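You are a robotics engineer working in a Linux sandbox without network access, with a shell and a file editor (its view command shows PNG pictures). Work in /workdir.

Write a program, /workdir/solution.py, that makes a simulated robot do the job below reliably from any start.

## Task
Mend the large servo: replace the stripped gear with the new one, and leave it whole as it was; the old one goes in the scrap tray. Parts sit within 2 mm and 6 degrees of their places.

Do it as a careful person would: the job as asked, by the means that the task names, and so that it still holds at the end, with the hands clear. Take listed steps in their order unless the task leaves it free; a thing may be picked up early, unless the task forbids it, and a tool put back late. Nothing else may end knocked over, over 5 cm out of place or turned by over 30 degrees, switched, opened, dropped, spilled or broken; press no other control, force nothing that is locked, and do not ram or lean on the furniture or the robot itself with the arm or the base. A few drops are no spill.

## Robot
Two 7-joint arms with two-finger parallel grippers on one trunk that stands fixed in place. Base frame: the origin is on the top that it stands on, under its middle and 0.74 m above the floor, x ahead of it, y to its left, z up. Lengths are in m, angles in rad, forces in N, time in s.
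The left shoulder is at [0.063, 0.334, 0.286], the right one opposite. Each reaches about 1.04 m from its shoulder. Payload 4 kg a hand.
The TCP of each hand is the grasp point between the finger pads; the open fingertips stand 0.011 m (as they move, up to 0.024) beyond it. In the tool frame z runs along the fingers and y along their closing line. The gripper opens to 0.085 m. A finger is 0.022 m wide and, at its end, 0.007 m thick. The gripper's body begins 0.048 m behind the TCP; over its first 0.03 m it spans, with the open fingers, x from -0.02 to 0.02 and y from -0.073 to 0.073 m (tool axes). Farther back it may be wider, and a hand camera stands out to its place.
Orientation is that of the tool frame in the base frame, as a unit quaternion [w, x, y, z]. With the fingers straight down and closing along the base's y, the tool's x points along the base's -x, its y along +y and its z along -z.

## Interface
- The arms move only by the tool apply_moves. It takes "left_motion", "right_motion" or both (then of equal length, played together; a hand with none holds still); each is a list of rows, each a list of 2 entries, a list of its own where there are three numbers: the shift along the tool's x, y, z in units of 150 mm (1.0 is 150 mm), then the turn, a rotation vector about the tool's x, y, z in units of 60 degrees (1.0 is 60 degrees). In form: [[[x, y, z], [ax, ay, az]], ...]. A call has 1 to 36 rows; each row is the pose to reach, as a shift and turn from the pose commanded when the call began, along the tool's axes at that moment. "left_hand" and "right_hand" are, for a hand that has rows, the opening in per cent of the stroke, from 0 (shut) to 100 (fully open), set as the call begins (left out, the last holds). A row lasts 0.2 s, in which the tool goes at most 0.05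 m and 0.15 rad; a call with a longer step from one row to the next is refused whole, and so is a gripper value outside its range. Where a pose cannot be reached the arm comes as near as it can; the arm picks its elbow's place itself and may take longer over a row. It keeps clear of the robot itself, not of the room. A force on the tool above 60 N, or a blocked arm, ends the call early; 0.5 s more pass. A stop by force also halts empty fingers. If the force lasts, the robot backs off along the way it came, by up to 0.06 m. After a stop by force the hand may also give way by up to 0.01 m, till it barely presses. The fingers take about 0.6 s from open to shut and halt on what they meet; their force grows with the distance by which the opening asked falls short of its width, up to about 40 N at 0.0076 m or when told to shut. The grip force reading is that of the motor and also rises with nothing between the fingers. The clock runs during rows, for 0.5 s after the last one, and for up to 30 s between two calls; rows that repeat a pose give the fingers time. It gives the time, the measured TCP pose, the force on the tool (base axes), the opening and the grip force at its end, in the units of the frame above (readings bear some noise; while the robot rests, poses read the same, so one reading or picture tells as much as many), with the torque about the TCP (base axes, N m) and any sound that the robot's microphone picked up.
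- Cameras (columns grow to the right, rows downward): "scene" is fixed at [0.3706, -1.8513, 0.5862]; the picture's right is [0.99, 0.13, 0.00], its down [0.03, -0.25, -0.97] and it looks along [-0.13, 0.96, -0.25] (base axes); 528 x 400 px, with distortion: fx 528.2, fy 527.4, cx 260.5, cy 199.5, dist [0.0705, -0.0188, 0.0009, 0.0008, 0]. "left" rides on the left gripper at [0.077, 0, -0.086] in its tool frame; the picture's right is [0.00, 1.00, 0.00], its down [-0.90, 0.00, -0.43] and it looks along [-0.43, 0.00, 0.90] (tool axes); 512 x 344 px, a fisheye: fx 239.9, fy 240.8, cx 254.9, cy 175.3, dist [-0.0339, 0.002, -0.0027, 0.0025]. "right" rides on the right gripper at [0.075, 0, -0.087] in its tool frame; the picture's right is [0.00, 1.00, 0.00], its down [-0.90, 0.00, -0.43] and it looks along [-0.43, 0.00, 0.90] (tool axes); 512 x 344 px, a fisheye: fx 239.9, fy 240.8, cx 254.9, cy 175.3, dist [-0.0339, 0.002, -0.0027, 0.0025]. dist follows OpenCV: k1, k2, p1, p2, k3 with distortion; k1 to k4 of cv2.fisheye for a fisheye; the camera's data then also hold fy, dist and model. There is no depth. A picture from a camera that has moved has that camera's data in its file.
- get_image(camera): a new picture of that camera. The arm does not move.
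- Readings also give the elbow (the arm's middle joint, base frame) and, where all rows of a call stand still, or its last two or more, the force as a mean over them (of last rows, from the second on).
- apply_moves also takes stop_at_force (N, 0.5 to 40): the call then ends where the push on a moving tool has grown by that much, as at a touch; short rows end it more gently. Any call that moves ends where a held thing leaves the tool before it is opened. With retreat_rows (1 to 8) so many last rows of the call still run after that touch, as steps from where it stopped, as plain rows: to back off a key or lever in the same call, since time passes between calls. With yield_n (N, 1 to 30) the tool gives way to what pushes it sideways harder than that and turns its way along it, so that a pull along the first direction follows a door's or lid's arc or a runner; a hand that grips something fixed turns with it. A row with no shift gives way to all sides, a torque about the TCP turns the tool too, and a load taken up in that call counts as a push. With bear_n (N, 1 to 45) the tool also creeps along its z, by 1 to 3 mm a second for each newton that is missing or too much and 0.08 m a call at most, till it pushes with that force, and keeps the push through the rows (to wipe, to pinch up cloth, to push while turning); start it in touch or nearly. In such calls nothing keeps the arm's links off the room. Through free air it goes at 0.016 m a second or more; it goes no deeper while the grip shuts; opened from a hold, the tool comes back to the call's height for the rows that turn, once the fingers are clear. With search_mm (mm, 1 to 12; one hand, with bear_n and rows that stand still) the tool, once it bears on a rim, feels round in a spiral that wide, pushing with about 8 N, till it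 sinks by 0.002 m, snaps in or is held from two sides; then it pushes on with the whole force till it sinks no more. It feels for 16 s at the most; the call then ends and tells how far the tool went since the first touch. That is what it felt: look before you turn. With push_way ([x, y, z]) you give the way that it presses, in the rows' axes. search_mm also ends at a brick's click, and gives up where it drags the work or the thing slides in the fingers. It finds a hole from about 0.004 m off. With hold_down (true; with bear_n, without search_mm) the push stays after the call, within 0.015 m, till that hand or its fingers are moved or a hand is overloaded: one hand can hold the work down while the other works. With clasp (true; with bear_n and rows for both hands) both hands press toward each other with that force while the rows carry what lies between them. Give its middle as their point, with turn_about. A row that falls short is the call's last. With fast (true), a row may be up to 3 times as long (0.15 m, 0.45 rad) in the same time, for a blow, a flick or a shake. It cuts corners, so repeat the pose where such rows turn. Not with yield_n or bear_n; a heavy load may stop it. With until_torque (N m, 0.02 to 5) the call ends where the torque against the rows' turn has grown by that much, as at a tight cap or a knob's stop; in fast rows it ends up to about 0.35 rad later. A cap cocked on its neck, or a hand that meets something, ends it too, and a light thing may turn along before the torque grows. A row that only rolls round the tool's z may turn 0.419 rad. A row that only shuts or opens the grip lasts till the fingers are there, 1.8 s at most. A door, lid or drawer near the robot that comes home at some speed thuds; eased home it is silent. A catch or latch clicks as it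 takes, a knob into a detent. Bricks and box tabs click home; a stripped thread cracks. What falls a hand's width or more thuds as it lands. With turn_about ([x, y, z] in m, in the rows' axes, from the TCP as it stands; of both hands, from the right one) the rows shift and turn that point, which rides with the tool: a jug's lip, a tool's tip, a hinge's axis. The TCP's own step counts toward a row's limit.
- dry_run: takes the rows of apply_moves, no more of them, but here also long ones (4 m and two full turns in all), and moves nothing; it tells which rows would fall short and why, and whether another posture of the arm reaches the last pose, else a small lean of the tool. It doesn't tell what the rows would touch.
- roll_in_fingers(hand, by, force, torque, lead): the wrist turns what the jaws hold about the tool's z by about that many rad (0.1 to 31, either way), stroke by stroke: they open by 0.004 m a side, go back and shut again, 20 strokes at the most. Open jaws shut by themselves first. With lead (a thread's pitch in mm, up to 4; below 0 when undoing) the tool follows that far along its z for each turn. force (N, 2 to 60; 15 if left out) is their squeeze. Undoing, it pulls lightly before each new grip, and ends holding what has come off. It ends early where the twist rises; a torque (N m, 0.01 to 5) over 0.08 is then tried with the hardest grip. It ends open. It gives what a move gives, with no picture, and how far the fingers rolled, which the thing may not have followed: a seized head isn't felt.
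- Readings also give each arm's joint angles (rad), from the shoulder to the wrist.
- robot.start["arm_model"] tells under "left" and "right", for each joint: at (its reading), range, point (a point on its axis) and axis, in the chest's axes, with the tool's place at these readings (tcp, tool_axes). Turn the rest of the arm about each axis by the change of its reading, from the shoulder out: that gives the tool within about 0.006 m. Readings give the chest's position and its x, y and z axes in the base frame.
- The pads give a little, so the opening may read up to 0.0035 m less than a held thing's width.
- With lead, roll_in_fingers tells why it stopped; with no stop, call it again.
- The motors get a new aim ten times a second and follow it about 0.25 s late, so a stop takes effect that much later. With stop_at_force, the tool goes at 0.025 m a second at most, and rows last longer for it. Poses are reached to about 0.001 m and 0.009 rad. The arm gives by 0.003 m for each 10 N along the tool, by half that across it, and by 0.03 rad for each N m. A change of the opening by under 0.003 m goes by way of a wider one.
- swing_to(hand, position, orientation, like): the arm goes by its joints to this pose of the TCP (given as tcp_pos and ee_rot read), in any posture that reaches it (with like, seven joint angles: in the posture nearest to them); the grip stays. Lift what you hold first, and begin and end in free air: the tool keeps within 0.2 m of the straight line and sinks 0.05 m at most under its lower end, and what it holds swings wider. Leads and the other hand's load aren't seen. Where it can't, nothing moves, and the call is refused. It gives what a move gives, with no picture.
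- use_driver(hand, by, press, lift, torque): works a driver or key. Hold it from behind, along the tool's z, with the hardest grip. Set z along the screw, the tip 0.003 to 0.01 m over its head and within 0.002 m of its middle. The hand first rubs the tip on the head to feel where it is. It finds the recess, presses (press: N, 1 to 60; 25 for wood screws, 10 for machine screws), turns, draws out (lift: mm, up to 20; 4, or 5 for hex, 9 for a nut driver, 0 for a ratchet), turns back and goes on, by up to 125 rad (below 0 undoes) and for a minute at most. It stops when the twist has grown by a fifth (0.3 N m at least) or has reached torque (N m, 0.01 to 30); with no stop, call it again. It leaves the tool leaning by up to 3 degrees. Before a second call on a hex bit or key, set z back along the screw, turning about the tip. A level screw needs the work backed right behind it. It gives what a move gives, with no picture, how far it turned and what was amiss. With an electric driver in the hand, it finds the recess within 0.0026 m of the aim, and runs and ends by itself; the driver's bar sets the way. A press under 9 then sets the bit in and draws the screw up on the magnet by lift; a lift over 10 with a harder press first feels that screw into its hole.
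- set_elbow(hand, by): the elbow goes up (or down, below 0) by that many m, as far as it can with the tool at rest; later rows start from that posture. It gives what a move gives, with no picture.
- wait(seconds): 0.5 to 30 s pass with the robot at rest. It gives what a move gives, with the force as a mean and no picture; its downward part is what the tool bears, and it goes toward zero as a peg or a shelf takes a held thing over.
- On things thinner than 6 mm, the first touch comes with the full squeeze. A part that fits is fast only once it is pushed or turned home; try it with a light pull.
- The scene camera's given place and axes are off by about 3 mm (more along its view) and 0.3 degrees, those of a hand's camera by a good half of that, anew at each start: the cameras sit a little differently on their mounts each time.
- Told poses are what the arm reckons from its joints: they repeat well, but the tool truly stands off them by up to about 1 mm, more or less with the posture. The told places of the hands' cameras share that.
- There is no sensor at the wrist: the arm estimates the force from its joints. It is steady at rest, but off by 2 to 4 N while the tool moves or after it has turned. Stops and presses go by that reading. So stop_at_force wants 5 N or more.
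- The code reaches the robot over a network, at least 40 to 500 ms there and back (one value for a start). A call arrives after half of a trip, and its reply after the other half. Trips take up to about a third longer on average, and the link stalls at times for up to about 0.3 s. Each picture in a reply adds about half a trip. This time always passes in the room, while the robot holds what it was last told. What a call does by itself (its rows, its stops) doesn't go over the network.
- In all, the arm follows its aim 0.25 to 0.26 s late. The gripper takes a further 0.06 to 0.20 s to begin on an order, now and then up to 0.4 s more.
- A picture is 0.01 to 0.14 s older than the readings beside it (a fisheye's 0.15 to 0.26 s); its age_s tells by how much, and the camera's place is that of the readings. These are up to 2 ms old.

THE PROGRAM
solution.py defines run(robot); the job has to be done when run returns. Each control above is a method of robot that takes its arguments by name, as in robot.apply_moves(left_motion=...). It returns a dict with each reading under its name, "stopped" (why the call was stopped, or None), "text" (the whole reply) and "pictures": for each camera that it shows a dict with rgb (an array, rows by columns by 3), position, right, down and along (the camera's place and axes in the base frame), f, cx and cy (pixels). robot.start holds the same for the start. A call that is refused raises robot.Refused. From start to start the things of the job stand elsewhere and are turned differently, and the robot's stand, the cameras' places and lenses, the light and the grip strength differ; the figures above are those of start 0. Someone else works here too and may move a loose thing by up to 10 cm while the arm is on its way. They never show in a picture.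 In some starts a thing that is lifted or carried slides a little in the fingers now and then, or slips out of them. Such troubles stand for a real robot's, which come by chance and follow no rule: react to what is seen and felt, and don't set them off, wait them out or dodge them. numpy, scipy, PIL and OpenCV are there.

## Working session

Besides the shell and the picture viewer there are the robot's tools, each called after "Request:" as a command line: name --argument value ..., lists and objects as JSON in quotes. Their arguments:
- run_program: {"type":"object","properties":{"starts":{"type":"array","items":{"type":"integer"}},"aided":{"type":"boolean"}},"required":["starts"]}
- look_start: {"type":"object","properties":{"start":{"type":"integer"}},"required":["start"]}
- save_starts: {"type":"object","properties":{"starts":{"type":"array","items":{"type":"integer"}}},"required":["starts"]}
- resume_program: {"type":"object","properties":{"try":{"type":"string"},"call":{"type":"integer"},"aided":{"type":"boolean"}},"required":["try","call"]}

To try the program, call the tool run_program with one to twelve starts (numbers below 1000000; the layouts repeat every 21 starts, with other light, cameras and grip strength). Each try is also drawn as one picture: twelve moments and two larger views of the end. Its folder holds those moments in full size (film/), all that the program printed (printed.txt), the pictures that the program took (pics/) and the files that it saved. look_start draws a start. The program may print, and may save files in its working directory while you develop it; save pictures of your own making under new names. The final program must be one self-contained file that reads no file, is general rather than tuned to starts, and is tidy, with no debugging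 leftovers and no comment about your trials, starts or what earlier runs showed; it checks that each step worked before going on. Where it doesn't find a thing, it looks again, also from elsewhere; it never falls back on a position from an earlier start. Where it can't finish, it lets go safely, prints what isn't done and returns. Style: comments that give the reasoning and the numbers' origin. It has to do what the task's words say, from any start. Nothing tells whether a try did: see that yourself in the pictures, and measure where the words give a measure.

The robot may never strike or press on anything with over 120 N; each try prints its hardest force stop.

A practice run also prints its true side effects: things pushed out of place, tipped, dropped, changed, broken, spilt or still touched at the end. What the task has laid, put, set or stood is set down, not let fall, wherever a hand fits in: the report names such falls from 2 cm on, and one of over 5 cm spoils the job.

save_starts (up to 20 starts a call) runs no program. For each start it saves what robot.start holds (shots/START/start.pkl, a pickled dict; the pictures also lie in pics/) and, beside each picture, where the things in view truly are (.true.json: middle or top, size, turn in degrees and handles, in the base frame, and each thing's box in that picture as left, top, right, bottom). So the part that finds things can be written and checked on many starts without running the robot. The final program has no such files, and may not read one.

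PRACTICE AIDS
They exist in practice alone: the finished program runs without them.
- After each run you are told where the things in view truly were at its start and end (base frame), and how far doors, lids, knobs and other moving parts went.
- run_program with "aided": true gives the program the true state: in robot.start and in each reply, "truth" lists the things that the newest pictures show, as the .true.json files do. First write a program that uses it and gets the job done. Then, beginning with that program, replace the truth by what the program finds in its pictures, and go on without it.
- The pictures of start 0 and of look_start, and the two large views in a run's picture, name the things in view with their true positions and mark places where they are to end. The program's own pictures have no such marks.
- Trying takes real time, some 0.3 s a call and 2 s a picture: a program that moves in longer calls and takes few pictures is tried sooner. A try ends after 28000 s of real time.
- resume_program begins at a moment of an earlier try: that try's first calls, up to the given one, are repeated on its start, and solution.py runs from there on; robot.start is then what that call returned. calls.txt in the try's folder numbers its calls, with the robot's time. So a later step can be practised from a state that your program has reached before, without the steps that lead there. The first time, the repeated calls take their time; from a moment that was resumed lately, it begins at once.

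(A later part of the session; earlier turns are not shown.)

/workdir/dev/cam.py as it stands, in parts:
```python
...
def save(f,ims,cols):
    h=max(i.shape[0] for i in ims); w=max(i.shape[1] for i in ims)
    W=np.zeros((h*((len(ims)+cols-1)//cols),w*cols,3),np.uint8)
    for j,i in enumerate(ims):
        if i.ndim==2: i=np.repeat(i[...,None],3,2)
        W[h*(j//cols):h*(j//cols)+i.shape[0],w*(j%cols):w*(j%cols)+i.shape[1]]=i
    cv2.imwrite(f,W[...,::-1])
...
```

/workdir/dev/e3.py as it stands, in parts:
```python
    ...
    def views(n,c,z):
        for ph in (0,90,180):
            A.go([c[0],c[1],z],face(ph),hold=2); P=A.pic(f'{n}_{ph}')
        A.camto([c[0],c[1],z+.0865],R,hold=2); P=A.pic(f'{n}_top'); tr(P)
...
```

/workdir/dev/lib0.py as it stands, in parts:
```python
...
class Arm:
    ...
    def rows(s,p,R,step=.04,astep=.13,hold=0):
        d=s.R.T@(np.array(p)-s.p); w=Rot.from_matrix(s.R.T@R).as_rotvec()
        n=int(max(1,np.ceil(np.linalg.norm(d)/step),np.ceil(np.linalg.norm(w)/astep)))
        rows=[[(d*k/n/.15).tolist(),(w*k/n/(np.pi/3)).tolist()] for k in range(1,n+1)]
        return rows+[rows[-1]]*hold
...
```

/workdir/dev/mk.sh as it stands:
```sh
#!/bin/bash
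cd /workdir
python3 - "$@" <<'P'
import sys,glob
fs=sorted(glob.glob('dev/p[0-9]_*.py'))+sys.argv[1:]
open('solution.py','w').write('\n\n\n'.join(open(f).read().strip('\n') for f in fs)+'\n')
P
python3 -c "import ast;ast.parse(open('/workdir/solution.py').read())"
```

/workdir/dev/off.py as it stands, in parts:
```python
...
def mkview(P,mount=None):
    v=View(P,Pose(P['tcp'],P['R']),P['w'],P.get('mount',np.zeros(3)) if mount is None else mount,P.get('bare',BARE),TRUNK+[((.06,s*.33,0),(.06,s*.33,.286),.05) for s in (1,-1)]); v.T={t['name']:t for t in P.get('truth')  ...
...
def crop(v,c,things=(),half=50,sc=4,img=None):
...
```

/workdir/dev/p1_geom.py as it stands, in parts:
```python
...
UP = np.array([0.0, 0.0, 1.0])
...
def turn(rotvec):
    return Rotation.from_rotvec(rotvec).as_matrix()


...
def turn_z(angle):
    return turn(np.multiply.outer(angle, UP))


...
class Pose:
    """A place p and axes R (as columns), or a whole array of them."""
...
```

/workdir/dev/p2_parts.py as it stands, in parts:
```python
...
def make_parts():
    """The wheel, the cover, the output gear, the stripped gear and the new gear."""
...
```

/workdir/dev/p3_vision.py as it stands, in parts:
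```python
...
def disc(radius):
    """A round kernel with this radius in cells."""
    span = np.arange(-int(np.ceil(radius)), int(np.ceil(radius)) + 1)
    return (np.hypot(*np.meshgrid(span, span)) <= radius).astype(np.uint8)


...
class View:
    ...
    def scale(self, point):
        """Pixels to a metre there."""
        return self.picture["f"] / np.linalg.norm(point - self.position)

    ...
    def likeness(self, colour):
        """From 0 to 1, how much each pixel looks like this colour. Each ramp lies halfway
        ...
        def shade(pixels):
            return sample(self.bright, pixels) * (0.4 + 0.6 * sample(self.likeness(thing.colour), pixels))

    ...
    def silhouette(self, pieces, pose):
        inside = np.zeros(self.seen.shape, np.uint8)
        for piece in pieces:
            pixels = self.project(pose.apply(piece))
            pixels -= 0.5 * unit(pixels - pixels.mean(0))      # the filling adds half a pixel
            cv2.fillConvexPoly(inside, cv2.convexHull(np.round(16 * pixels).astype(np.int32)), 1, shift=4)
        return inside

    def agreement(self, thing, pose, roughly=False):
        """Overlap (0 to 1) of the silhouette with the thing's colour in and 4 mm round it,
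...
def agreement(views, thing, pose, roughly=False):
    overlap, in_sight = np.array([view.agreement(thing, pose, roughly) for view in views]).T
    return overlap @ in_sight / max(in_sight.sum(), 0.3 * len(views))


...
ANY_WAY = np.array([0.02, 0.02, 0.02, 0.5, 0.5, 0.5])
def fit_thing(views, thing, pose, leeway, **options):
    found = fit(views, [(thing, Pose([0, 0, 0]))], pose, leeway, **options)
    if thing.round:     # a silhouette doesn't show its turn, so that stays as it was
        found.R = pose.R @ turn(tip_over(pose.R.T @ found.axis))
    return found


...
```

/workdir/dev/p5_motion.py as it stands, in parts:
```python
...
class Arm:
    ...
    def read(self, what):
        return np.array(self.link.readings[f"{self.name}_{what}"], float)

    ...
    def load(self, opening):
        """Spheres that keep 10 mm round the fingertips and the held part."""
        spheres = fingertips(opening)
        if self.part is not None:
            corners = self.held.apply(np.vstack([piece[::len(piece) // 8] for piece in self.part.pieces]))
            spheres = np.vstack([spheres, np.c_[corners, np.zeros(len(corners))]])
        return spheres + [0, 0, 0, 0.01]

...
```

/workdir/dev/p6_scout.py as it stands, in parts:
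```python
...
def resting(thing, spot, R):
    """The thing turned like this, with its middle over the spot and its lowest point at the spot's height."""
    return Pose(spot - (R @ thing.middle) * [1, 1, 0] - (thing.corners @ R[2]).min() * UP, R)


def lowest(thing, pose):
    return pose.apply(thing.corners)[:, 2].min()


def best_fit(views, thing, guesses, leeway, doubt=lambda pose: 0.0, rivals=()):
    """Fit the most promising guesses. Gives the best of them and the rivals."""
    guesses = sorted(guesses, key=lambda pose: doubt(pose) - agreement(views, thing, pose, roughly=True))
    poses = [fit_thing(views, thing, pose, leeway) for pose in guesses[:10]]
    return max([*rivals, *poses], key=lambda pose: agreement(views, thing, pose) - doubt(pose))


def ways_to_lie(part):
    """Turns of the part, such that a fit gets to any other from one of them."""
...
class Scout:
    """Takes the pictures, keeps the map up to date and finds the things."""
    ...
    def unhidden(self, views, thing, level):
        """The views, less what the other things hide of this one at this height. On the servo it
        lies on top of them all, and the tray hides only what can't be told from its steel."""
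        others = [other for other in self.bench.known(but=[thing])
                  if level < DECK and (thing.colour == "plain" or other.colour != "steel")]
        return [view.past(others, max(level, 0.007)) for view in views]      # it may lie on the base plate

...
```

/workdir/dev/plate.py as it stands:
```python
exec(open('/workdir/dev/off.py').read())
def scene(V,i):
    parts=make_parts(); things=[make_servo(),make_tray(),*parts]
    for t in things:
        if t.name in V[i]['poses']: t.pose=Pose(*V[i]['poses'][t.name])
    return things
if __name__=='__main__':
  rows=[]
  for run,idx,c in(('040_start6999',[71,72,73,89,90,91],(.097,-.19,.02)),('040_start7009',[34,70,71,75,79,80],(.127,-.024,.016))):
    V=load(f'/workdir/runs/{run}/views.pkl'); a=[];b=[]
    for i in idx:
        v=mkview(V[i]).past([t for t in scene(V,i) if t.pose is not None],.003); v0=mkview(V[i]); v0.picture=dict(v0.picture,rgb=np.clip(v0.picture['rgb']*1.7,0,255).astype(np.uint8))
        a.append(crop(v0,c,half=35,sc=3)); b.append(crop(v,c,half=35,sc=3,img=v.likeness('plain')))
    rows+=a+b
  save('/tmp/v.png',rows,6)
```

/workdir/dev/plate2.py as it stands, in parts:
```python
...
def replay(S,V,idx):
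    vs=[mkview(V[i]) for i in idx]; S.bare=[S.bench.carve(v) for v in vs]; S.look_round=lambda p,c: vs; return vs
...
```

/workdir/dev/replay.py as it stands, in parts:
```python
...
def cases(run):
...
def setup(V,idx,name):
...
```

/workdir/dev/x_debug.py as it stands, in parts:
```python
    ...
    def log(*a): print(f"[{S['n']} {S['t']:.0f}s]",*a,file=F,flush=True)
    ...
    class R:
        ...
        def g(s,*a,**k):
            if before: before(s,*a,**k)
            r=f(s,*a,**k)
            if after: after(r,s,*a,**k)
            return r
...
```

```bash
cd /workdir && bash dev/mk.sh; cat dev/sum.sh; grep -n "STEP scrap" -A60 runs/042_start7003/log.txt | grep -v "^\S*\[[0-9]* [0-9]*s\]     [lr] " | cut -c1-230 | head -50; grep -n "found new" runs/042_start7003/log.txt | cut -c1-200
```

```text
#!/bin/bash
# sum.sh log : one short line per event
grep -E "SLIP|DROP|found (gear|drive|output|new|stripped)|TROUBLE|set_fingers<pick|set_fingers<let_go|STEP" "$1" | sed -E 's/ err \[[^]]*\] F \[[^]]*\]//; s/ elb.*//; s/set_fingers<//; s/\.[0-9]([] ])/\1/g; s/ +/ /g; s/ \| .*//' | cut -c1-${2:-150}
203:[216 370s] STEP scrap stripped gear cpu 49
205-[219 376s]   look 43 right
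211-[225 387s] DROP stripped gear 4 11 [187.9 -36.2  80.6]
213-[227 390s] TROUBLE the stripped gear slipped out of the fingers | []
216-[231 394s]   look 44 right
218-[234 398s]   look 45 right
219-[234 398s]   in_tray False TRUE [0.254, -0.042, 0.008] z [0.0, 0.016] yaw 101.0 tilt 0
221-[237 401s]   look 46 right
223-[240 403s]   look 47 right
226-[244 409s]   look 48 right
228-[247 414s]    set_elbow [1.424, 0.476, 0.609, 2.147, -0.463, 0.642, -1.401] [0.2553, -0.0406, 0.0952] []
230-[249 418s]    set_elbow [1.283, 0.449, 0.41, 2.142, -0.314, 0.606, -2.222] [0.2551, -0.0403, 0.0952] []
231-[250 418s]   look 49 right
232-[250 418s]   best_fit stripped gear [254.4 -42.4   0.9] yaw -89.4 tilt 1.6 match 0.59 TRUE [0.254, -0.042, 0.008] z [0.0, 0.016] yaw 101.0 tilt 0
234-[253 425s]   look 50 right
236-[256 429s]   look 51 right
238-[259 433s]   look 52 right
239-[259 433s]   best_fit stripped gear [259.7 146.9   2. ] yaw -88.3 tilt 12.8 match 0.86 TRUE [0.254, -0.042, 0.008] z [0.0, 0.016] yaw 101.0 tilt 0
240-[259 433s] found stripped gear [259.7 146.9   2. ] yaw -89.7 tilt 12.8 TRUE [0.254, -0.042, 0.008] z [0.0, 0.016] yaw 101.0 tilt 0
242-[262 442s]   look 53 right
243-[262 442s]   confirm stripped gear True [259.7 146.8   2. ] yaw -89.5 tilt 12.8 match 0.77 sight 0.53 None
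249-[269 454s]   look 54 right holding [ 184.4 -118.7   53.9] yaw -149.7 tilt 0.3 TRUE [0.254, -0.042, 0.008] z [0.0, 0.016] yaw 101.0 tilt 0
250-[269 454s]   confirm scrap tray True [ 180.9 -138.1    0. ] yaw 79.7 tilt 0.0 match 0.93 sight 0.75 TRUE [0.181, -0.138, 0.012] z [0.0, 0.024] yaw -100.0 tilt 0
256-[276 464s]   look 55 right
259-[280 470s]   look 56 right
260-[280 470s]   in_tray True TRUE [0.254, -0.042, 0.008] z [0.0, 0.016] yaw 101.0 tilt 0
261-[280 470s] STEP mount new gear cpu 62
263-[283 474s]   look 57 right
48:[47 80s] found new gear [259.5 146.5  -0. ] yaw -0.0 tilt 0.0 TRUE [0.26, 0.147, 0.008] z [0.0, 0.016] yaw 53.0 tilt 0
277:[297 492s] found new gear [254.  -42.4   0. ] yaw 0.0 tilt 0.0 TRUE [0.185, -0.119, 0.012] z [0.004, 0.02] yaw 0.0 tilt 0
```

```bash
cd /workdir && awk '/STEP mount gear cover/{f=1} f' runs/042_start7000/log.txt | grep -E "DROP|found|TROUBLE|confirm|set_fingers<pick|let_go" | grep -v back_off | sed -e 's/ err .* w / w /' -e 's/ elb .*//' | cut -c1-200
```

```text
[644 1160s]   confirm gear cover True [ 217.9 -100.4    0. ] yaw 149.0 tilt 0.0 match 1.05 sight 1.00 TRUE [0.219, -0.1, 0.013] z [0.0, 0.026] yaw 149.0 tilt 0
[647 1166s]     r follow<set_fingers<pick 3 [ 217.7 -100.9   31. ] yaw -30.9 tilt 179.8 w 36.0
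[649 1172s] DROP gear cover 9 11 [210.4 -52.2  98.6]
[651 1175s] TROUBLE the gear cover slipped out of the fingers | []
[667 1197s] found gear cover [ 220.2 -109.    20.6] yaw -127.0 tilt 91.1 TRUE [0.232, -0.116, 0.018] z [0.0, 0.036] yaw -127.0 tilt 90
[671 1211s]   confirm gear cover True [ 220.7 -109.1   20.6] yaw -127.5 tilt 91.1 match 0.93 sight 1.00 TRUE [0.232, -0.116, 0.018] z [0.0, 0.036] yaw -127.0 tilt 90
[674 1217s]     r follow<set_fingers<pick 3 [ 230.2 -116.3   38.4] yaw -37.4 tilt 179.8 w 68.0
[684 1242s]     r follow<set_fingers<let_go 3 [ 165.1 -560.6   40.4] yaw 173.2 tilt 165.3 w 77.9
[698 1259s] found gear cover [ 167.4 -561.2   19.4] yaw 83.1 tilt 88.3 TRUE [0.155, -0.559, 0.018] z [0.0, 0.036] yaw 83.0 tilt 90
[702 1273s]   confirm gear cover True [ 167.5 -561.3   19.4] yaw 83.1 tilt 88.3 match 0.98 sight 1.00 TRUE [0.155, -0.559, 0.018] z [0.0, 0.036] yaw 83.0 tilt 90
[705 1279s]     r follow<set_fingers<pick 3 [ 156.6 -560.1   37.3] yaw 173.1 tilt 179.7 w 68.0
[711 1293s]     r follow<set_fingers<let_go 3 [ 245.2 -574.6   38.7] yaw -127.0 tilt 157.1 w 77.9
[726 1315s] found gear cover [ 243.6 -576.1   20.5] yaw 142.5 tilt 90.9 TRUE [0.236, -0.587, 0.018] z [0.0, 0.036] yaw 143.0 tilt 90
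[730 1327s]   confirm gear cover True [ 243.8 -576.3   20.5] yaw 142.8 tilt 90.9 match 0.95 sight 1.00 TRUE [0.236, -0.587, 0.018] z [0.0, 0.036] yaw 143.0 tilt 90
[733 1333s]     r follow<set_fingers<pick 3 [ 237.5 -584.7   40.1] yaw -127.0 tilt 171.5 w 68.0
[740 1348s]     r follow<set_fingers<let_go 3 [ 263.8 -479.    41.2] yaw -157.4 tilt 165.2 w 77.9
[756 1369s] found gear cover [ 270.2 -477.4   20.2] yaw 112.3 tilt 90.2 TRUE [0.259, -0.482, 0.018] z [0.0, 0.036] yaw 113.0 tilt 90
[762 1386s]   confirm gear cover True [ 270.  -477.6   20.2] yaw 112.3 tilt 90.2 match 0.95 sight 1.00 TRUE [0.259, -0.482, 0.018] z [0.0, 0.036] yaw 113.0 tilt 90
[765 1391s]     r follow<set_fingers<pick 3 [ 259.6 -482.    38.5] yaw -157.6 tilt 179.8 w 68.0
[772 1408s]     r follow<set_fingers<let_go 3 [ 187.4 -577.6   40.2] yaw -157.4 tilt 157.1 w 77.9
[789 1432s] found gear cover [ 163.9 -587.5   19.6] yaw 112.4 tilt 91.1 TRUE [0.174, -0.583, 0.018] z [0.0, 0.036] yaw 112.0 tilt 90
[792 1442s]   confirm gear cover True [ 164.6 -587.1   19.6] yaw 111.7 tilt 91.1 match 0.77 sight 1.00 TRUE [0.174, -0.583, 0.018] z [0.0, 0.036] yaw 112.0 tilt 90
[795 1448s]     r follow<set_fingers<pick 3 [ 179.8 -581.5   39.5] yaw 21.6 tilt 154.2 w 68.0
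[804 1467s]     r follow<set_fingers<let_go 3 [ 272.8 -509.9   38.5] yaw 52.7 tilt 157.4 w 77.9
[818 1488s] found gear cover [ 268.  -521.3    9.7] yaw 146.6 tilt 31.4 TRUE [0.273, -0.516, 0.013] z [-0.002, 0.028] yaw 146.0 tilt 177
[824 1506s]   confirm gear cover True [ 267.8 -517.4    9.7] yaw 147.3 tilt 31.4 match 0.66 sight 1.00 TRUE [0.273, -0.516, 0.013] z [-0.002, 0.028] yaw 146.0 tilt 177
[827 1513s]     r follow<set_fingers<pick 3 [ 266.1 -497.5   36.6] yaw 152.7 tilt 147.6 w 2.9
[828 1514s]     r follow<set_fingers<pick 3 [ 266.1 -497.5   36.5] yaw 152.7 tilt 147.6 w 56.3
[828 1514s] TROUBLE the fingers shut to 2.9 mm, which isn't the gear cover | []
[842 1535s] found gear cover [ 260.8 -537.4   27.9] yaw 148.1 tilt 176.5 TRUE [0.261, -0.537, 0.013] z [-0.002, 0.028] yaw 148.0 tilt 177
[847 1553s]   confirm gear cover True [ 261.2 -536.4   27.9] yaw 148.0 tilt 176.5 match 0.96 sight 1.00 TRUE [0.261, -0.537, 0.013] z [-0.002, 0.028] yaw 148.0 tilt 177
[850 1559s]     r follow<set_fingers<pick 3 [ 262.5 -534.2   36.2] yaw 58.2 tilt 162.9 w 68.4
[856 1572s]     r follow<set_fingers<let_go 3 [ 152.6 -564.8   41.4] yaw 28.0 tilt 165.3 w 78.8
[869 1588s] found gear cover [ 165.5 -559.     8.9] yaw 115.0 tilt 31.5 TRUE [0.172, -0.557, 0.013] z [-0.002, 0.028] yaw 116.0 tilt 177
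[873 1599s]   confirm gear cover True [ 167.7 -557.1    8.9] yaw 119.3 tilt 31.5 match 0.66 sight 1.00 TRUE [0.172, -0.557, 0.013] z [-0.002, 0.028] yaw 116.0 tilt 177
[876 1605s]     r follow<set_fingers<pick 3 [ 186.7 -558.5   35.7] yaw -55.4 tilt 146.7 w 2.9
[877 1607s]     r follow<set_fingers<pick 3 [ 186.6 -558.5   35.7] yaw -55.4 tilt 146.7 w 56.0
[877 1607s] TROUBLE the fingers shut to 2.9 mm, which isn't the gear cover | []
[891 1626s] found gear cover [ 145.5 -574.1    7.9] yaw 120.9 tilt 27.8 TRUE [0.152, -0.571, 0.013] z [-0.002, 0.028] yaw 121.0 tilt 177
[894 1638s]   confirm gear cover True [ 147.5 -572.9    7.9] yaw 122.8 tilt 27.8 match 0.67 sight 1.00 TRUE [0.152, -0.571, 0.013] z [-0.002, 0.028] yaw 121.0 tilt 177
[897 1644s]     r follow<set_fingers<pick 3 [ 159.4 -565.9   33.7] yaw 122.5 tilt 151.9 w 41.2
[898 1646s]     r follow<set_fingers<pick 3 [ 159.4 -565.9   33.6] yaw 122.5 tilt 151.9 w 55.6
[898 1646s] TROUBLE the fingers shut to 41.2 mm, which isn't the gear cover | []
[912 1666s] found gear cover [ 152.2 -572.    27.4] yaw 123.2 tilt 176.0 TRUE [0.152, -0.571, 0.013] z [-0.002, 0.028] yaw 123.0 tilt 177
[917 1684s]   confirm gear cover True [ 154.4 -570.7   27.4] yaw 122.5 tilt 176.0 match 0.94 sight 1.00 TRUE [0.152, -0.571, 0.013] z [-0.002, 0.028] yaw 123.0 tilt 177
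[920 1689s]     r follow<set_fingers<pick 3 [ 158.1 -567.2   35.5] yaw 32.6 tilt 145.6 w 68.4
[927 1706s]     r follow<set_fingers<let_go 3 [ 215.  -530.7   42.2] yaw 63.5 tilt 165.0 w 78.8
[940 1721s] found gear cover [ 231.4 -504.4   27.7] yaw -28.7 tilt 176.8 TRUE [0.231, -0.503, 0.013] z [-0.002, 0.028] yaw 152.0 tilt 177
[943 1730s]   confirm gear cover True [ 230.7 -505.1   27.7] yaw -28.8 tilt 176.8 match 0.96 sight 1.00 TRUE [0.231, -0.503, 0.013] z [-0.002, 0.028] yaw 152.0 tilt 177
[946 1736s]     r follow<set_fingers<pick 3 [ 229.4 -507.3   36.2] yaw -119.0 tilt 163.0 w 68.4
[953 1752s]     r follow<set_fingers<let_go 3 [ 209.7 -575.1   42.3] yaw -148.5 tilt 157.1 w 78.8
[968 1775s] found gear cover [ 187.8 -591.4   27.2] yaw 117.0 tilt 174.9 TRUE [0.187, -0.591, 0.013] z [-0.002, 0.028] yaw 117.0 tilt 177
[971 1788s]   confirm gear cover True [ 188.8 -590.9   27.2] yaw 116.4 tilt 174.9 match 0.95 sight 1.00 TRUE [0.187, -0.591, 0.013] z [-0.002, 0.028] yaw 117.0 tilt 177
[974 1793s]     r follow<set_fingers<pick 3 [ 191.6 -588.7   36.2] yaw 26.8 tilt 154.2 w 68.4
[981 1809s]     r follow<set_fingers<let_go 3 [ 268.7 -546.1   40.6] yaw 27.4 tilt 157.1 w 78.8
[997 1837s] found gear cover [ 297.9 -533.8   27.4] yaw -58.5 tilt 175.9 TRUE [0.298, -0.533, 0.013] z [-0.002, 0.028] yaw 122.0 tilt 177
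[1002 1854s]   confirm gear cover True [ 297.5 -534.5   27.4] yaw -57.7 tilt 175.9 match 0.97 sight 1.00 TRUE [0.298, -0.533, 0.013] z [-0.002, 0.028] yaw 122.0 tilt 177
[1005 1860s]     r follow<set_fingers<pick 3 [ 294.8 -535.3   36. ] yaw -147.5 tilt 162.9 w 68.4
[1012 1875s]     r follow<set_fingers<let_go 3 [ 208.3 -539.8   42.1] yaw -178.5 tilt 165.2 w 79.2
[1027 1896s] found gear cover [ 184.7 -543.9   27.3] yaw 91.7 tilt 175.9 TRUE [0.185, -0.543, 0.013] z [-0.002, 0.028] yaw 92.0 tilt 177
[1030 1906s]   confirm gear cover True [ 185.5 -543.9   27.3] yaw 91.4 tilt 175.9 match 0.96 sight 1.00 TRUE [0.185, -0.543, 0.013] z [-0.002, 0.028] yaw 92.0 tilt 177
[1033 1911s]     r follow<set_fingers<pick 3 [ 188.1 -543.3   35.8] yaw 1.7 tilt 162.8 w 68.0
[1040 1928s]     r follow<set_fingers<let_go 3 [ 280.1 -448.4   40.8] yaw 92.1 tilt 165.2 w 77.9
[1053 1944s] found gear cover [ 282.3 -437.5   10.3] yaw -176.6 tilt 37.4 TRUE [0.283, -0.431, 0.013] z [-0.002, 0.028] yaw -176.0 tilt 177
[1058 1963s]   confirm gear cover True [ 283.2 -433.8   10.3] yaw -175.9 tilt 37.4 match 0.65 sight 1.00 TRUE [0.283, -0.431, 0.013] z [-0.002, 0.028] yaw -176.0 tilt 177
[1061 1969s]     r follow<set_fingers<pick 3 [ 272.1 -415.3   35.8] yaw 177.8 tilt 140.5 w 3.2
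[1062 1970s]     r follow<set_fingers<pick 3 [ 272.1 -415.3   35.8] yaw 177.8 tilt 140.5 w 43.9
[1062 1970s] TROUBLE the fingers shut to 3.2 mm, which isn't the gear cover | []
[1077 1992s] found gear cover [ 285.8 -458.    27.9] yaw -175.2 tilt 176.1 TRUE [0.286, -0.458, 0.013] z [-0.002, 0.028] yaw -175.0 tilt 177
[1083 2010s]   confirm gear cover True [ 286.9 -453.6   27.9] yaw -174.4 tilt 176.1 match 0.94 sight 1.00 TRUE [0.286, -0.458, 0.013] z [-0.002, 0.028] yaw -175.0 tilt 177
[1086 2016s]     r follow<set_fingers<pick 3 [ 287.6 -444.7   35.1] yaw 80.6 tilt 137.0 w 71.6
[1093 2032s]     r follow<set_fingers<let_go 3 [ 212.9 -549.5   50.3] yaw 49.9 tilt 165.1 w 82.1
[1107 2050s] found gear cover [ 237.8 -530.4   27.4] yaw -39.9 tilt 176.1 TRUE [0.238, -0.53, 0.013] z [-0.002, 0.028] yaw 140.0 tilt 177
[1111 2063s]   confirm gear cover True [ 238.6 -529.7   27.4] yaw -40.5 tilt 176.1 match 0.97 sight 1.00 TRUE [0.238, -0.53, 0.013] z [-0.002, 0.028] yaw 140.0 tilt 177
[1114 2069s]     r follow<set_fingers<pick 3 [ 240.  -527.6   35.7] yaw 49.6 tilt 162.7 w 68.4
[1121 2084s]     r follow<set_fingers<let_go 3 [ 278.7 -448.9   41.4] yaw 80.2 tilt 165.3 w 78.8
[1134 2100s] found gear cover [ 284.2 -429.4   28. ] yaw -12.6 tilt 174.7 TRUE [0.284, -0.428, 0.013] z [-0.002, 0.028] yaw 168.0 tilt 177
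[1138 2116s]   confirm gear cover True [ 285.5 -424.9   28. ] yaw -13.0 tilt 174.7 match 0.95 sight 1.00 TRUE [0.284, -0.428, 0.013] z [-0.002, 0.028] yaw 168.0 tilt 177
[1141 2123s]     r follow<set_fingers<pick 3 [ 287.1 -415.6   35.2] yaw 77.3 tilt 137.0 w 68.4
[1148 2138s]     r follow<set_fingers<let_go 3 [ 232.2 -528.6   44.8] yaw 47.4 tilt 165.2 w 79.2
[1161 2154s] found gear cover [ 255.6 -506.8   28. ] yaw 144.2 tilt 176.2 TRUE [0.255, -0.506, 0.013] z [-0.002, 0.028] yaw 144.0 tilt 177
[1165 2166s]   confirm gear cover True [ 254.9 -507.9   28. ] yaw 144.9 tilt 176.2 match 0.95 sight 1.00 TRUE [0.255, -0.506, 0.013] z [-0.002, 0.028] yaw 144.0 tilt 177
[1168 2172s]     r follow<set_fingers<pick 3 [ 252.7 -509.7   36.5] yaw -125.0 tilt 162.8 w 68.4
[1175 2187s]     r follow<set_fingers<let_go 3 [ 190.5 -575.6   41.1] yaw -155.7 tilt 157.0 w 77.9
[1176 2189s] TROUBLE the fingers shut to 3.2 mm, which isn't the gear cover | []
```

```bash
cd /workdir
cat > /tmp/a.py <<'E'
exec(open('/workdir/dev/off.py').read())
V=load('runs/042_start7003/views.pkl'); g=make_parts()[3]; ims=[]
p=Pose([.2544,-.0424,0])
for i in (46,47,48,49):
    v=mkview(V[i]); print(i,v.agreement(g,p),v.agreement(g,p,True))
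    ims.append(crop(v,p.p,[(g,p)],half=36,sc=4))
for i in (46,47,48,49):
    v=mkview(V[i]); ims.append(crop(v,p.p,half=36,sc=4,img=v.likeness('plain')))
    m=v.silhouette(g.pieces,p)>0; rg,gb=v.red_green[m],v.green_blue[m]
    print('green',np.percentile((gb-rg)/2,[10,50,90]),'warm',np.percentile(rg+gb,[10,50,90]),'bright',np.percentile(v.bright[m],[10,50,90]))
save('/tmp/v.png',ims,4)
E
python3 /tmp/a.py
```

```text
46 (np.float64(0.8716074575604243), np.float64(0.9972677595628415)) (np.float32(0.8362454), np.float64(0.9972677595628415))
47 (np.float64(0.9229511210975261), np.float64(0.9986187845303868)) (np.float32(0.8390465), np.float64(0.9986187845303868))
48 (np.float64(0.3880963364075729), np.float64(0.9986033519553073)) (np.float32(0.35281485), np.float64(0.9986033519553073))
49 (np.float64(0.3880206087067961), np.float64(0.9986225895316805)) (np.float32(0.352746), np.float64(0.9986225895316805))
green [0.02 0.04 0.1 ] warm [0.07 0.13 0.17] bright [0.5  0.79 0.87]
green [0.   0.05 0.11] warm [0.1  0.25 0.34] bright [0.28 0.44 0.63]
green [-0.28  0.08  0.14] warm [0.3  0.44 0.76] bright [0.18 0.24 0.52]
green [0.07 0.1  0.17] warm [0.34 0.44 0.57] bright [0.16 0.25 0.4 ]
```

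View /tmp/v.png

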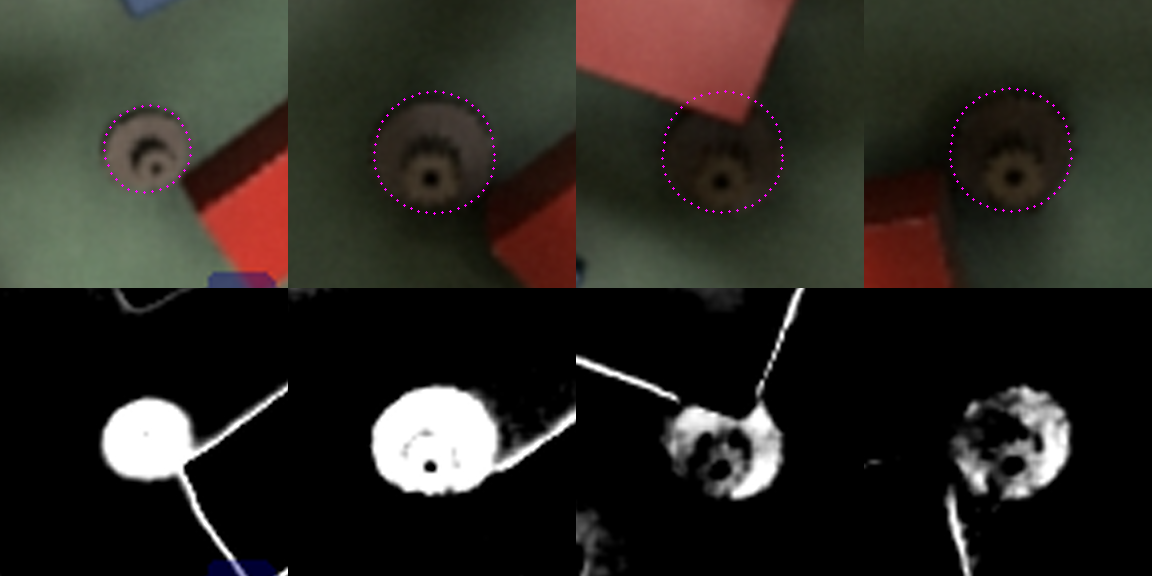

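```bash
cd /workdir && cat > dev/shade.py <<'E'
exec(open('/workdir/dev/off.py').read())
g=make_parts()[3]; rows=[]
for f in sorted(glob.glob('runs/0[1-4]*/views.pkl')):
    if int(f[5:8])<14: continue
    V=load(f)
    for i,P in enumerate(V):
        T={t['name']:t for t in P.get('truth') or []}; v=None
        for k,name in enumerate(('stripped gear','new gear')):
            t=T.get(name)
            if not t or P.get('part')==name or t['foot_top_z'][0]>.03: continue
            c=np.array(t['centre']); tr=T.get('scrap top')
            if np.linalg.norm(c-P['tcp'])>0.15 or (tr and np.linalg.norm((c-tr.get('centre',tr.get('top')))[:2])<.045): continue
            v=v or mkview(P)
            true=Pose(c-.008*UP)
            if t['tilt']>2: true=best_fit([v],g,[Pose(c-R@(.008*UP),R) for R in ways_to_lie(g)],ANY_WAY*[.05,.05,.05,1,1,1])
            a,s=v.agreement(g,true,True)
            if s<.5: continue
            inside=v.silhouette(g.pieces,true); own=(inside>0)&(v.seen>.99)&(v.likeness('plain')>.3)
            ring=(cv2.dilate(inside,disc(.008*v.scale(c)))>inside)&(v.seen>.99)&(v.likeness('bench')>.3)
            if own.sum()<30: continue
            m=(inside>0)&(v.seen>.99)
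            rows.append((k,np.median(v.bright[own]),np.median(v.bright[ring]) if ring.sum()>20 else np.nan,a,np.median((v.red_green+v.green_blue)[m]),t['tilt'],int(f[5:8]),int(f.split('start')[1].split('/')[0]),i,np.percentile(v.bright[own],75),np.median((v.green_blue-v.red_green)[m])/2,
               np.median((v.red_green+v.green_blue)[ring]) if ring.any() else np.nan,np.median((v.green_blue-v.red_green)[ring])/2 if ring.any() else np.nan))
np.save('/tmp/shade.npy',rows)
E
time python3 dev/shade.py; python3 - <<'E'
import numpy as np
np.set_printoptions(precision=2,suppress=True,linewidth=200)
r=np.load('/tmp/shade.npy'); q=[0,1,5,25,50,75,95,99,100]
for k in (0,1):
    s=r[r[:,0]==k]; print(k,len(s),'nan',np.isnan(s[:,2]).sum()); print(' bright',np.percentile(s[:,1],q)); print(' ratio',np.nanpercentile(s[:,1]/s[:,2],q)); print(' ratio75',np.nanpercentile(s[:,9]/s[:,2],q)); print(' agree',np.percentile(s[:,3],q))
    for a,b in ((0,.25),(.25,.35),(.35,.5),(.5,.7),(.7,1),(1,3)):
        u=s[(s[:,1]>=a)&(s[:,1]<b)]
        if len(u): print('   ',a,b,len(u),'warm',np.percentile(u[:,4],[5,50,95]),'green',np.percentile(u[:,10],[5,50,95]),'bench warm',np.nanpercentile(u[:,11],[50,95]),'green',np.nanpercentile(u[:,12],[5,50]),'agree',np.percentile(u[:,3],[5,50]))
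E
```

```text
0 504 nan 242
 bright [0.23 0.27 0.35 0.5  0.63 0.83 1.09 1.37 1.69]
 ratio [0.39 0.5  0.61 0.83 1.   1.21 1.57 1.75 2.94]
 ratio75 [0.48 0.63 0.78 1.02 1.23 1.45 1.94 2.15 3.31]
 agree [0.1  0.28 0.44 0.53 0.56 0.81 0.89 0.91 0.93]
    0 0.25 5 warm [0.23 0.33 0.46] green [0.04 0.07 0.08] bench warm [0.03 0.11] green [0.19 0.21] agree [0.27 0.58]
    0.25 0.35 23 warm [0.1  0.3  0.47] green [0.02 0.06 0.1 ] bench warm [0.03 0.14] green [0.15 0.21] agree [0.28 0.51]
    0.35 0.5 103 warm [0.13 0.22 0.33] green [0.02 0.05 0.08] bench warm [0.01 0.12] green [0.16 0.21] agree [0.43 0.53]
    0.5 0.7 177 warm [0.1  0.18 0.27] green [0.02 0.03 0.07] bench warm [-0.    0.22] green [0.13 0.2 ] agree [0.49 0.54]
    0.7 1 147 warm [0.07 0.14 0.18] green [0.01 0.03 0.06] bench warm [-0.04  0.01] green [0.16 0.2 ] agree [0.52 0.69]
    1 3 49 warm [0.04 0.09 0.14] green [0.01 0.02 0.04] bench warm [-0.04  0.01] green [0.15 0.2 ] agree [0.53 0.78]
1 931 nan 14
 bright [0.43 0.61 0.85 1.16 1.39 1.66 2.   2.31 2.79]
 ratio [0.58 0.98 1.32 1.68 1.86 2.08 2.75 3.16 4.64]
 ratio75 [0.79 1.33 1.65 1.92 2.11 2.35 3.11 3.63 5.11]
 agree [0.34 0.54 0.73 0.82 0.85 0.88 0.91 0.92 0.95]
    0.35 0.5 3 warm [0.2  0.24 0.27] green [0.04 0.07 0.08] bench warm [0.13 0.13] green [0.2  0.23] agree [0.68 0.78]
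    0.5 0.7 14 warm [0.11 0.19 0.28] green [0.03 0.05 0.08] bench warm [0.05 0.11] green [0.21 0.22] agree [0.67 0.84]
    0.7 1 86 warm [0.06 0.14 0.24] green [0.01 0.04 0.06] bench warm [0.02 0.09] green [0.18 0.21] agree [0.67 0.84]
    1 3 828 warm [0.02 0.1  0.16] green [0.01 0.03 0.05] bench warm [-0.02  0.07] green [0.18 0.21] agree [0.74 0.85]
real	2m32.032s
user	2m28.883s
sys	0m2.248s
```

```bash
cd /workdir && python3 - <<'E'
import numpy as np
np.set_printoptions(precision=2,suppress=True,linewidth=200)
r=np.load('/tmp/shade.npy'); q=[0,1,5,50,95,99,100]
r=r[~((r[:,0]==0)&np.isnan(r[:,2]))]
D={(int(x[0]),int(x[6]),int(x[7]),int(x[8])):x for x in r}
T=[[],[]]
for (k,a,b,i),x in D.items():
    if (k,a,b,i+1) in D and (k,a,b,i+2) in D: T[k].append([x,D[k,a,b,i+1],D[k,a,b,i+2]])
T=[np.array(t) for t in T]; print([len(t) for t in T])
for col in (1,9):
  for al in (0,.4,.6,.8,1):
   for be in (0,2,4):
    S=[np.exp((np.log(t[:,:,col])-al*np.log(np.nan_to_num(t[:,:,2],nan=.8))+be*(t[:,:,4]-.12)).mean(1)) for t in T]
    print(col,al,be,'grey',np.percentile(S[0],[50,95,99,100]),'white',np.percentile(S[1],[0,1,5,50]),'d',round((np.log(S[1]).mean()-np.log(S[0]).mean())/(np.log(S[1]).std()+np.log(S[0]).std()),2))
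E
```

```text
[147, 404]
1 0 0 grey [0.65 1.   1.04 1.07] white [0.58 0.78 0.91 1.38] d 1.42
1 0 2 grey [0.73 0.96 1.02 1.04] white [0.67 0.83 0.95 1.32] d 1.48
1 0 4 grey [0.84 1.06 1.23 1.65] white [0.78 0.81 0.96 1.28] d 1.18
1 0.4 0 grey [0.77 1.07 1.16 1.23] white [0.75 0.93 1.15 1.55] d 1.74
1 0.4 2 grey [0.9  1.07 1.11 1.17] white [0.87 1.01 1.15 1.5 ] d 1.8
1 0.4 4 grey [0.98 1.28 1.85 2.26] white [0.83 0.94 1.14 1.44] d 1.12
1 0.6 0 grey [0.87 1.14 1.23 1.32] white [0.86 1.01 1.25 1.65] d 1.89
1 0.6 2 grey [0.98 1.16 1.24 1.26] white [0.99 1.06 1.26 1.59] d 1.8
1 0.6 4 grey [1.06 1.41 2.27 2.64] white [0.83 0.99 1.2  1.52] d 0.97
1 0.8 0 grey [0.94 1.24 1.3  1.41] white [0.97 1.12 1.35 1.76] d 1.94
1 0.8 2 grey [1.07 1.26 1.5  1.55] white [1.02 1.13 1.33 1.7 ] d 1.6
1 0.8 4 grey [1.15 1.85 2.79 3.09] white [0.84 1.06 1.25 1.61] d 0.79
1 1 0 grey [1.04 1.35 1.47 1.77] white [1.11 1.23 1.45 1.86] d 1.82
1 1 2 grey [1.18 1.46 1.84 2.19] white [1.02 1.22 1.41 1.81] d 1.3
1 1 4 grey [1.25 2.17 3.42 3.61] white [0.84 1.08 1.26 1.72] d 0.62
9 0 0 grey [0.82 1.28 1.31 1.36] white [0.73 0.97 1.12 1.59] d 1.2
9 0 2 grey [0.87 1.29 1.47 1.59] white [0.85 1.04 1.17 1.52] d 1.19
9 0 4 grey [1.02 1.5  1.96 2.22] white [0.93 1.   1.15 1.45] d 0.9
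9 0.4 0 grey [0.94 1.4  1.46 1.55] white [0.95 1.26 1.38 1.79] d 1.43
9 0.4 2 grey [1.05 1.51 1.68 1.76] white [1.1  1.25 1.43 1.71] d 1.36
9 0.4 4 grey [1.19 1.87 2.22 3.04] white [0.93 1.19 1.36 1.65] d 0.81
9 0.6 0 grey [1.06 1.5  1.59 1.66] white [1.08 1.36 1.5  1.89] d 1.52
9 0.6 2 grey [1.19 1.62 1.79 1.85] white [1.14 1.34 1.53 1.83] d 1.34
9 0.6 4 grey [1.32 2.15 2.6  3.56] white [0.94 1.21 1.43 1.77] d 0.69
9 0.8 0 grey [1.16 1.6  1.72 1.78] white [1.23 1.48 1.64 2.  ] d 1.55
9 0.8 2 grey [1.32 1.77 1.97 1.99] white [1.14 1.43 1.63 1.94] d 1.2
9 0.8 4 grey [1.45 2.4  3.19 4.16] white [0.94 1.22 1.46 1.87] d 0.56
9 1 0 grey [1.31 1.73 1.93 2.19] white [1.36 1.57 1.78 2.12] d 1.46
9 1 2 grey [1.45 1.98 2.25 2.71] white [1.15 1.48 1.68 2.06] d 0.99
9 1 4 grey [1.57 2.62 3.91 4.87] white [0.95 1.24 1.48 1.99] d 0.43
```

```bash
cd /workdir && ls dev; grep -l "inspect" dev/*.py | grep -v "dev/p[0-9]_"; cat dev/plate2.py
```

```text
cam.py
chk_1012_end.png
chk_1021_film.png
chk_1021_touch.png
chk_2112.png
chk_2134.png
chk_6308.png
chk_6308b.png
chk_6316.png
chk_6321.png
chk_map.png
chk_misc.png
chk_train.png
cov.py
cover.py
cover2.py
cover3.py
e1.py
e2.py
e3.py
e4.py
e5.py
ed.py
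evalgear.py
fake.py
feas.py
final.py
fk.py
hem.py
ins.py
jit.py
jit2.py
lg.sh
lib0.py
mapchk.py
mapchk2.py
mk.sh
mont.py
off.py
p1_geom.py
p2_parts.py
p3_vision.py
p4_bench.py
p5_motion.py
p6_scout.py
p7_job.py
pl.py
plate.py
plate2.py
pm.py
probe.py
replay.py
ring.py
ring2.py
shade.py
starts.py
sum.sh
tent.py
tight.py
train.py
vv.py
x_debug.py
x_drop.py
x_flip.py
x_survey.py
x_t.py
x_tight.py
x_yaw.py
dev/e3.py
dev/plate2.py
dev/replay.py
__name__='x'; exec(open('/workdir/dev/plate.py').read())
def scout(V,upto,at):
    things=scene(V,at); B=Bench(things); B.pillars=[0*UP,np.array([.06,.33,0]),np.array([.06,-.33,0])]
    for P in V[:upto:2]: P['bare']=B.bare_points(); B.carve(mkview(P))
    for P in V: P['bare']=B.bare_points()
    S=Scout.__new__(Scout); S.bench=B; S.views=[]; S.bare=[]; return S,{t.name:t for t in things}
def replay(S,V,idx):
    vs=[mkview(V[i]) for i in idx]; S.bare=[S.bench.carve(v) for v in vs]; S.look_round=lambda p,c: vs; return vs
if len(sys.argv)<2:
  for run,name,at,sets,c in(('040_start6999','new gear',70,[[70],[71,72,73],[89,90,91]],(.097,-.19,.02)),('040_start7009','stripped gear',34,[[34],[34,70,71],[70,71,79],[34,40,44]],(.127,-.024,.016))):
    V=load(f'/workdir/runs/{run}/views.pkl'); S,T=scout(V,at,at); part=T[name]; c=np.array(c)
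    for idx in sets:
        vs=replay(S,V,idx); sc=S.part_score(vs,part); p=S.inspect(part,c*[1,1,0])
        print(run,idx,'score there %.2f max %.2f'%(sc[cells_within(.02,c)].max(),sc.max()),peak(sc,0),p and (p.apply([0,0,.008])*1e3,np.degrees(p.tilt),agreement(S.unhidden(vs,part,.003),part,p)))
```

```bash
cd /workdir && cat dev/replay.py; head -20 dev/plate.py; grep -c best_fit runs/04[02]_*/log.txt | awk -F: '{s+=$2} END{print s}'
```

```text
"""replay.py [pattern] : rerun Scout.inspect on the views recorded in real runs"""
import os,re,sys,time; os.environ['OMP_NUM_THREADS']=os.environ['OPENBLAS_NUM_THREADS']='1'
exec(open('/workdir/dev/off.py').read()); cv2.setNumThreads(1)
def cases(run):
    V=None; looks=[]; last=None
    for l in open(run+'/log.txt'):
        if m:=re.search(r'  look (\d+)',l): looks.append(int(m[1]))
        if re.search('confirm|STEP|TROUBLE|best_fit scrap',l): looks=[]
        if m:=re.search(r'best_fit (drive wheel|gear cover|\w+ gear) \[(.*?)\]',l):
            V=V or load(run+'/views.pkl'); idx=looks[-3:]; looks=[]
            if len(idx)<3 or not V[0]['truth']: continue
            p=np.array(m[2].split(),float)/1000; t=next((t for i in idx for t in V[i]['truth'] if t['name']==m[1]),None)
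            if t and np.linalg.norm((p-t['centre'])[:2])>.035: t=None
            if t and last==(t['name'],np.round(t['centre'],2).tolist()): continue
            last=t and (t['name'],np.round(t['centre'],2).tolist())
            yield V,idx,m[1],p,t
def setup(V,idx,name):
    parts=make_parts(); things=[make_servo(),make_tray(),*parts]; B=Bench(things); part=next(p for p in parts if p.name==name)
    for t in things:
        if t.name in V[idx[-1]]['poses'] and t is not part: t.pose=Pose(*V[idx[-1]]['poses'][t.name]); t.seated=t.pose.p[2]>.04
    S=Scout(None,B,[]); views=[mkview(V[i]) for i in idx]
    for P in V[:min(idx[0],14)]: B.carve(mkview(P))
    def look_round(point,count,*a):
        S.bare=[B.carve(v) for v in views]; return views
    S.look_round=look_round
    return S,part,views
BF=best_fit
def one(run):
    out=[]
    for V,idx,name,p,t in cases(run):
        if len(sys.argv)>2 and sys.argv[2] not in name: continue
        S,part,views=setup(V,idx,name); R=[]; globals()["best_fit"]=lambda *a,**k:(r:=BF(*a,**k),R.append((r,agreement(a[0],a[1],r))))[0]
        if name!='new gear' or idx[0]>18: part.last_pose=Pose([0,0,0],turn_z(-1.57))
        spot=np.array(t['centre'] if t else p)*[1,1,0]+[.005,.005,.049*bool(t and t['centre'][2]>.045)]
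        t0=time.process_time(); pose=S.inspect(part,spot); tag=f"{run[14:].replace('_start','/')} v{idx[-1]} {name[:8]:8} {time.process_time()-t0:.1f}s m {R[-1][1] if R else 0:.2f}"
        if not t: out.append((pose is not None,f"{tag} false {'ACCEPTED' if pose else ''}")); continue
        if pose is None: out.append((True,f"{tag} MISSED tilt {t['tilt']}")); continue
        e=(pose.apply([0,0,part.corners[:,2].max()/2])-t['centre'])*1000; dt=np.degrees(pose.tilt)-t['tilt']
        out.append((np.abs(e).max()>4 or abs(dt)>9,f"{tag} err {e.round()} tilt {t['tilt']}{dt:+.0f}"))
    return out
if __name__=='__main__':
    from multiprocessing import Pool
    O=sum(Pool(2).map(one,sorted(glob.glob('/workdir/runs/'+(sys.argv[1:] or ['01[5-9]'])[0]+'*/views.pkl')) and [os.path.dirname(f) for f in sorted(glob.glob('/workdir/runs/'+sys.argv[1]+'*/views.pkl'))],1),[])
    for bad,l in O:
        if bad or len(sys.argv)>3: print(l)
    print(len(O),'cases',sum(b for b,_ in O),'bad; false matches',sorted(l.split(' m ')[1][:4] for _,l in O if 'false' in l)[-5:],'true',sorted(l.split(' m ')[1][:4] for _,l in O if 'false' not in l)[:6])
exec(open('/workdir/dev/off.py').read())
def scene(V,i):
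    parts=make_parts(); things=[make_servo(),make_tray(),*parts]
    for t in things:
        if t.name in V[i]['poses']: t.pose=Pose(*V[i]['poses'][t.name])
    return things
if __name__=='__main__':
  rows=[]
  for run,idx,c in(('040_start6999',[71,72,73,89,90,91],(.097,-.19,.02)),('040_start7009',[34,70,71,75,79,80],(.127,-.024,.016))):
    V=load(f'/workdir/runs/{run}/views.pkl'); a=[];b=[]
    for i in idx:
        v=mkview(V[i]).past([t for t in scene(V,i) if t.pose is not None],.003); v0=mkview(V[i]); v0.picture=dict(v0.picture,rgb=np.clip(v0.picture['rgb']*1.7,0,255).astype(np.uint8))
        a.append(crop(v0,c,half=35,sc=3)); b.append(crop(v,c,half=35,sc=3,img=v.likeness('plain')))
    rows+=a+b
  save('/tmp/v.png',rows,6)
519
```

```bash
cd /workdir && python3 - <<'E'
s=open('dev/replay.py').read()
s=s.replace("S=Scout(None,B,[]);","S=Scout.__new__(Scout); S.bench=B;")
open('dev/replay.py','w').write(s)
E
time timeout 570 python3 dev/replay.py '04[02]' cover 2>&1 | tail -30
```

```text
040/6999 v37 gear cov 5.0s m 0.98 MISSED tilt 36
040/7001 v89 gear cov 5.2s m 0.93 err [-1. -1. -3.] tilt 0+178
040/7004 v43 gear cov 6.9s m 0.85 err [ 1.  0. -3.] tilt 42+121
040/7005 v78 gear cov 4.8s m 0.92 err [-1. -2.  0.] tilt 177-177
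040/7011 v41 gear cov 6.3s m 0.98 MISSED tilt 44
042/6998 v27 gear cov 4.3s m 0.99 MISSED tilt 48
042/6999 v29 gear cov 4.2s m 0.96 MISSED tilt 46
042/6999 v36 gear cov 5.7s m 0.97 MISSED tilt 44
042/7000 v147 gear cov 3.9s m 0.90 err [-1.  0.  8.] tilt 177-146
042/7000 v192 gear cov 3.9s m 0.93 err [-1.  1.  8.] tilt 177-139
042/7000 v207 gear cov 4.6s m 0.85 err [ 0. -1.  8.] tilt 177-39
042/7009 v62 gear cov 5.2s m 0.93 err [-1.  0. -2.] tilt 0+180
114 cases 12 bad; false matches [] true ['0.84', '0.85', '0.85', '0.85', '0.86', '0.87']
real	5m54.146s
user	11m7.755s
sys	0m14.340s
```

```bash
cd /workdir && cat > dev/cov4.py <<'E'
__name__='x'; exec(open('/workdir/dev/replay.py').read())
want={'040_start7001':[89],'040_start7005':[78],'042_start7000':[147,192,207],'042_start7009':[62],'040_start7004':[43]}
ims=[]; C=[]
for run,vs in want.items():
    for V,idx,name,p,t in cases('/workdir/runs/'+run):
        if idx[-1] not in vs: continue
        S,part,views=setup(V,idx,name); c=np.array(t['centre'])
        vs2=S.unhidden(views,part,.012); res=[]
        for flip in (0,np.pi):
            for yw in (0,np.pi):
                q=fit_thing(vs2,part,resting(part,c*[1,1,0],turn_z(np.radians(t['yaw'])+yw)@turn([flip,0,0])),ANY_WAY)
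                res.append(f"{np.degrees(q.tilt):.0f}: {agreement(vs2,part,q):.2f}/{agreement(vs2,part,q,True):.2f} h{lowest(part,q)*1e3:.0f}")
        print(run,idx,t['tilt'],res)
        ims+=[crop(v,c,half=65,sc=1.5) for v in vs2]
ims+=[0*ims[0]]*(-len(ims)%6); save('/tmp/v.png',ims,6)
E
python3 dev/cov4.py
```

```text
040_start7001 [87, 88, 89] 0 ['0: 0.00/0.00 h0', '0: 0.00/0.00 h0', '180: 0.00/0.00 h0', '180: 0.00/0.00 h0']
040_start7005 [76, 77, 78] 177 ['3: 0.92/0.93 h1', '3: 0.70/0.93 h2', '177: 0.93/0.93 h1', '177: 0.93/0.93 h-0']
042_start7000 [145, 146, 147] 177 ['4: 0.67/0.89 h2', '4: 0.81/0.90 h2', '176: 0.89/0.89 h2', '176: 0.89/0.89 h1']
042_start7000 [190, 191, 192] 177 ['5: 0.68/0.90 h1', '5: 0.68/0.90 h1', '175: 0.90/0.90 h1', '175: 0.90/0.90 h0']
042_start7000 [205, 206, 207] 177 ['8: 0.74/0.89 h1', '7: 0.67/0.89 h1', '173: 0.89/0.89 h1', '173: 0.89/0.89 h1']
042_start7009 [60, 61, 62] 0 ['0: 0.00/0.00 h0', '0: 0.00/0.00 h0', '180: 0.00/0.00 h0', '180: 0.00/0.00 h0']
040_start7004 [41, 42, 43] 42 ['14: 0.01/0.01 h-5', '14: 0.01/0.01 h-5', '161: 0.79/0.79 h37', '161: 0.79/0.79 h37']
```

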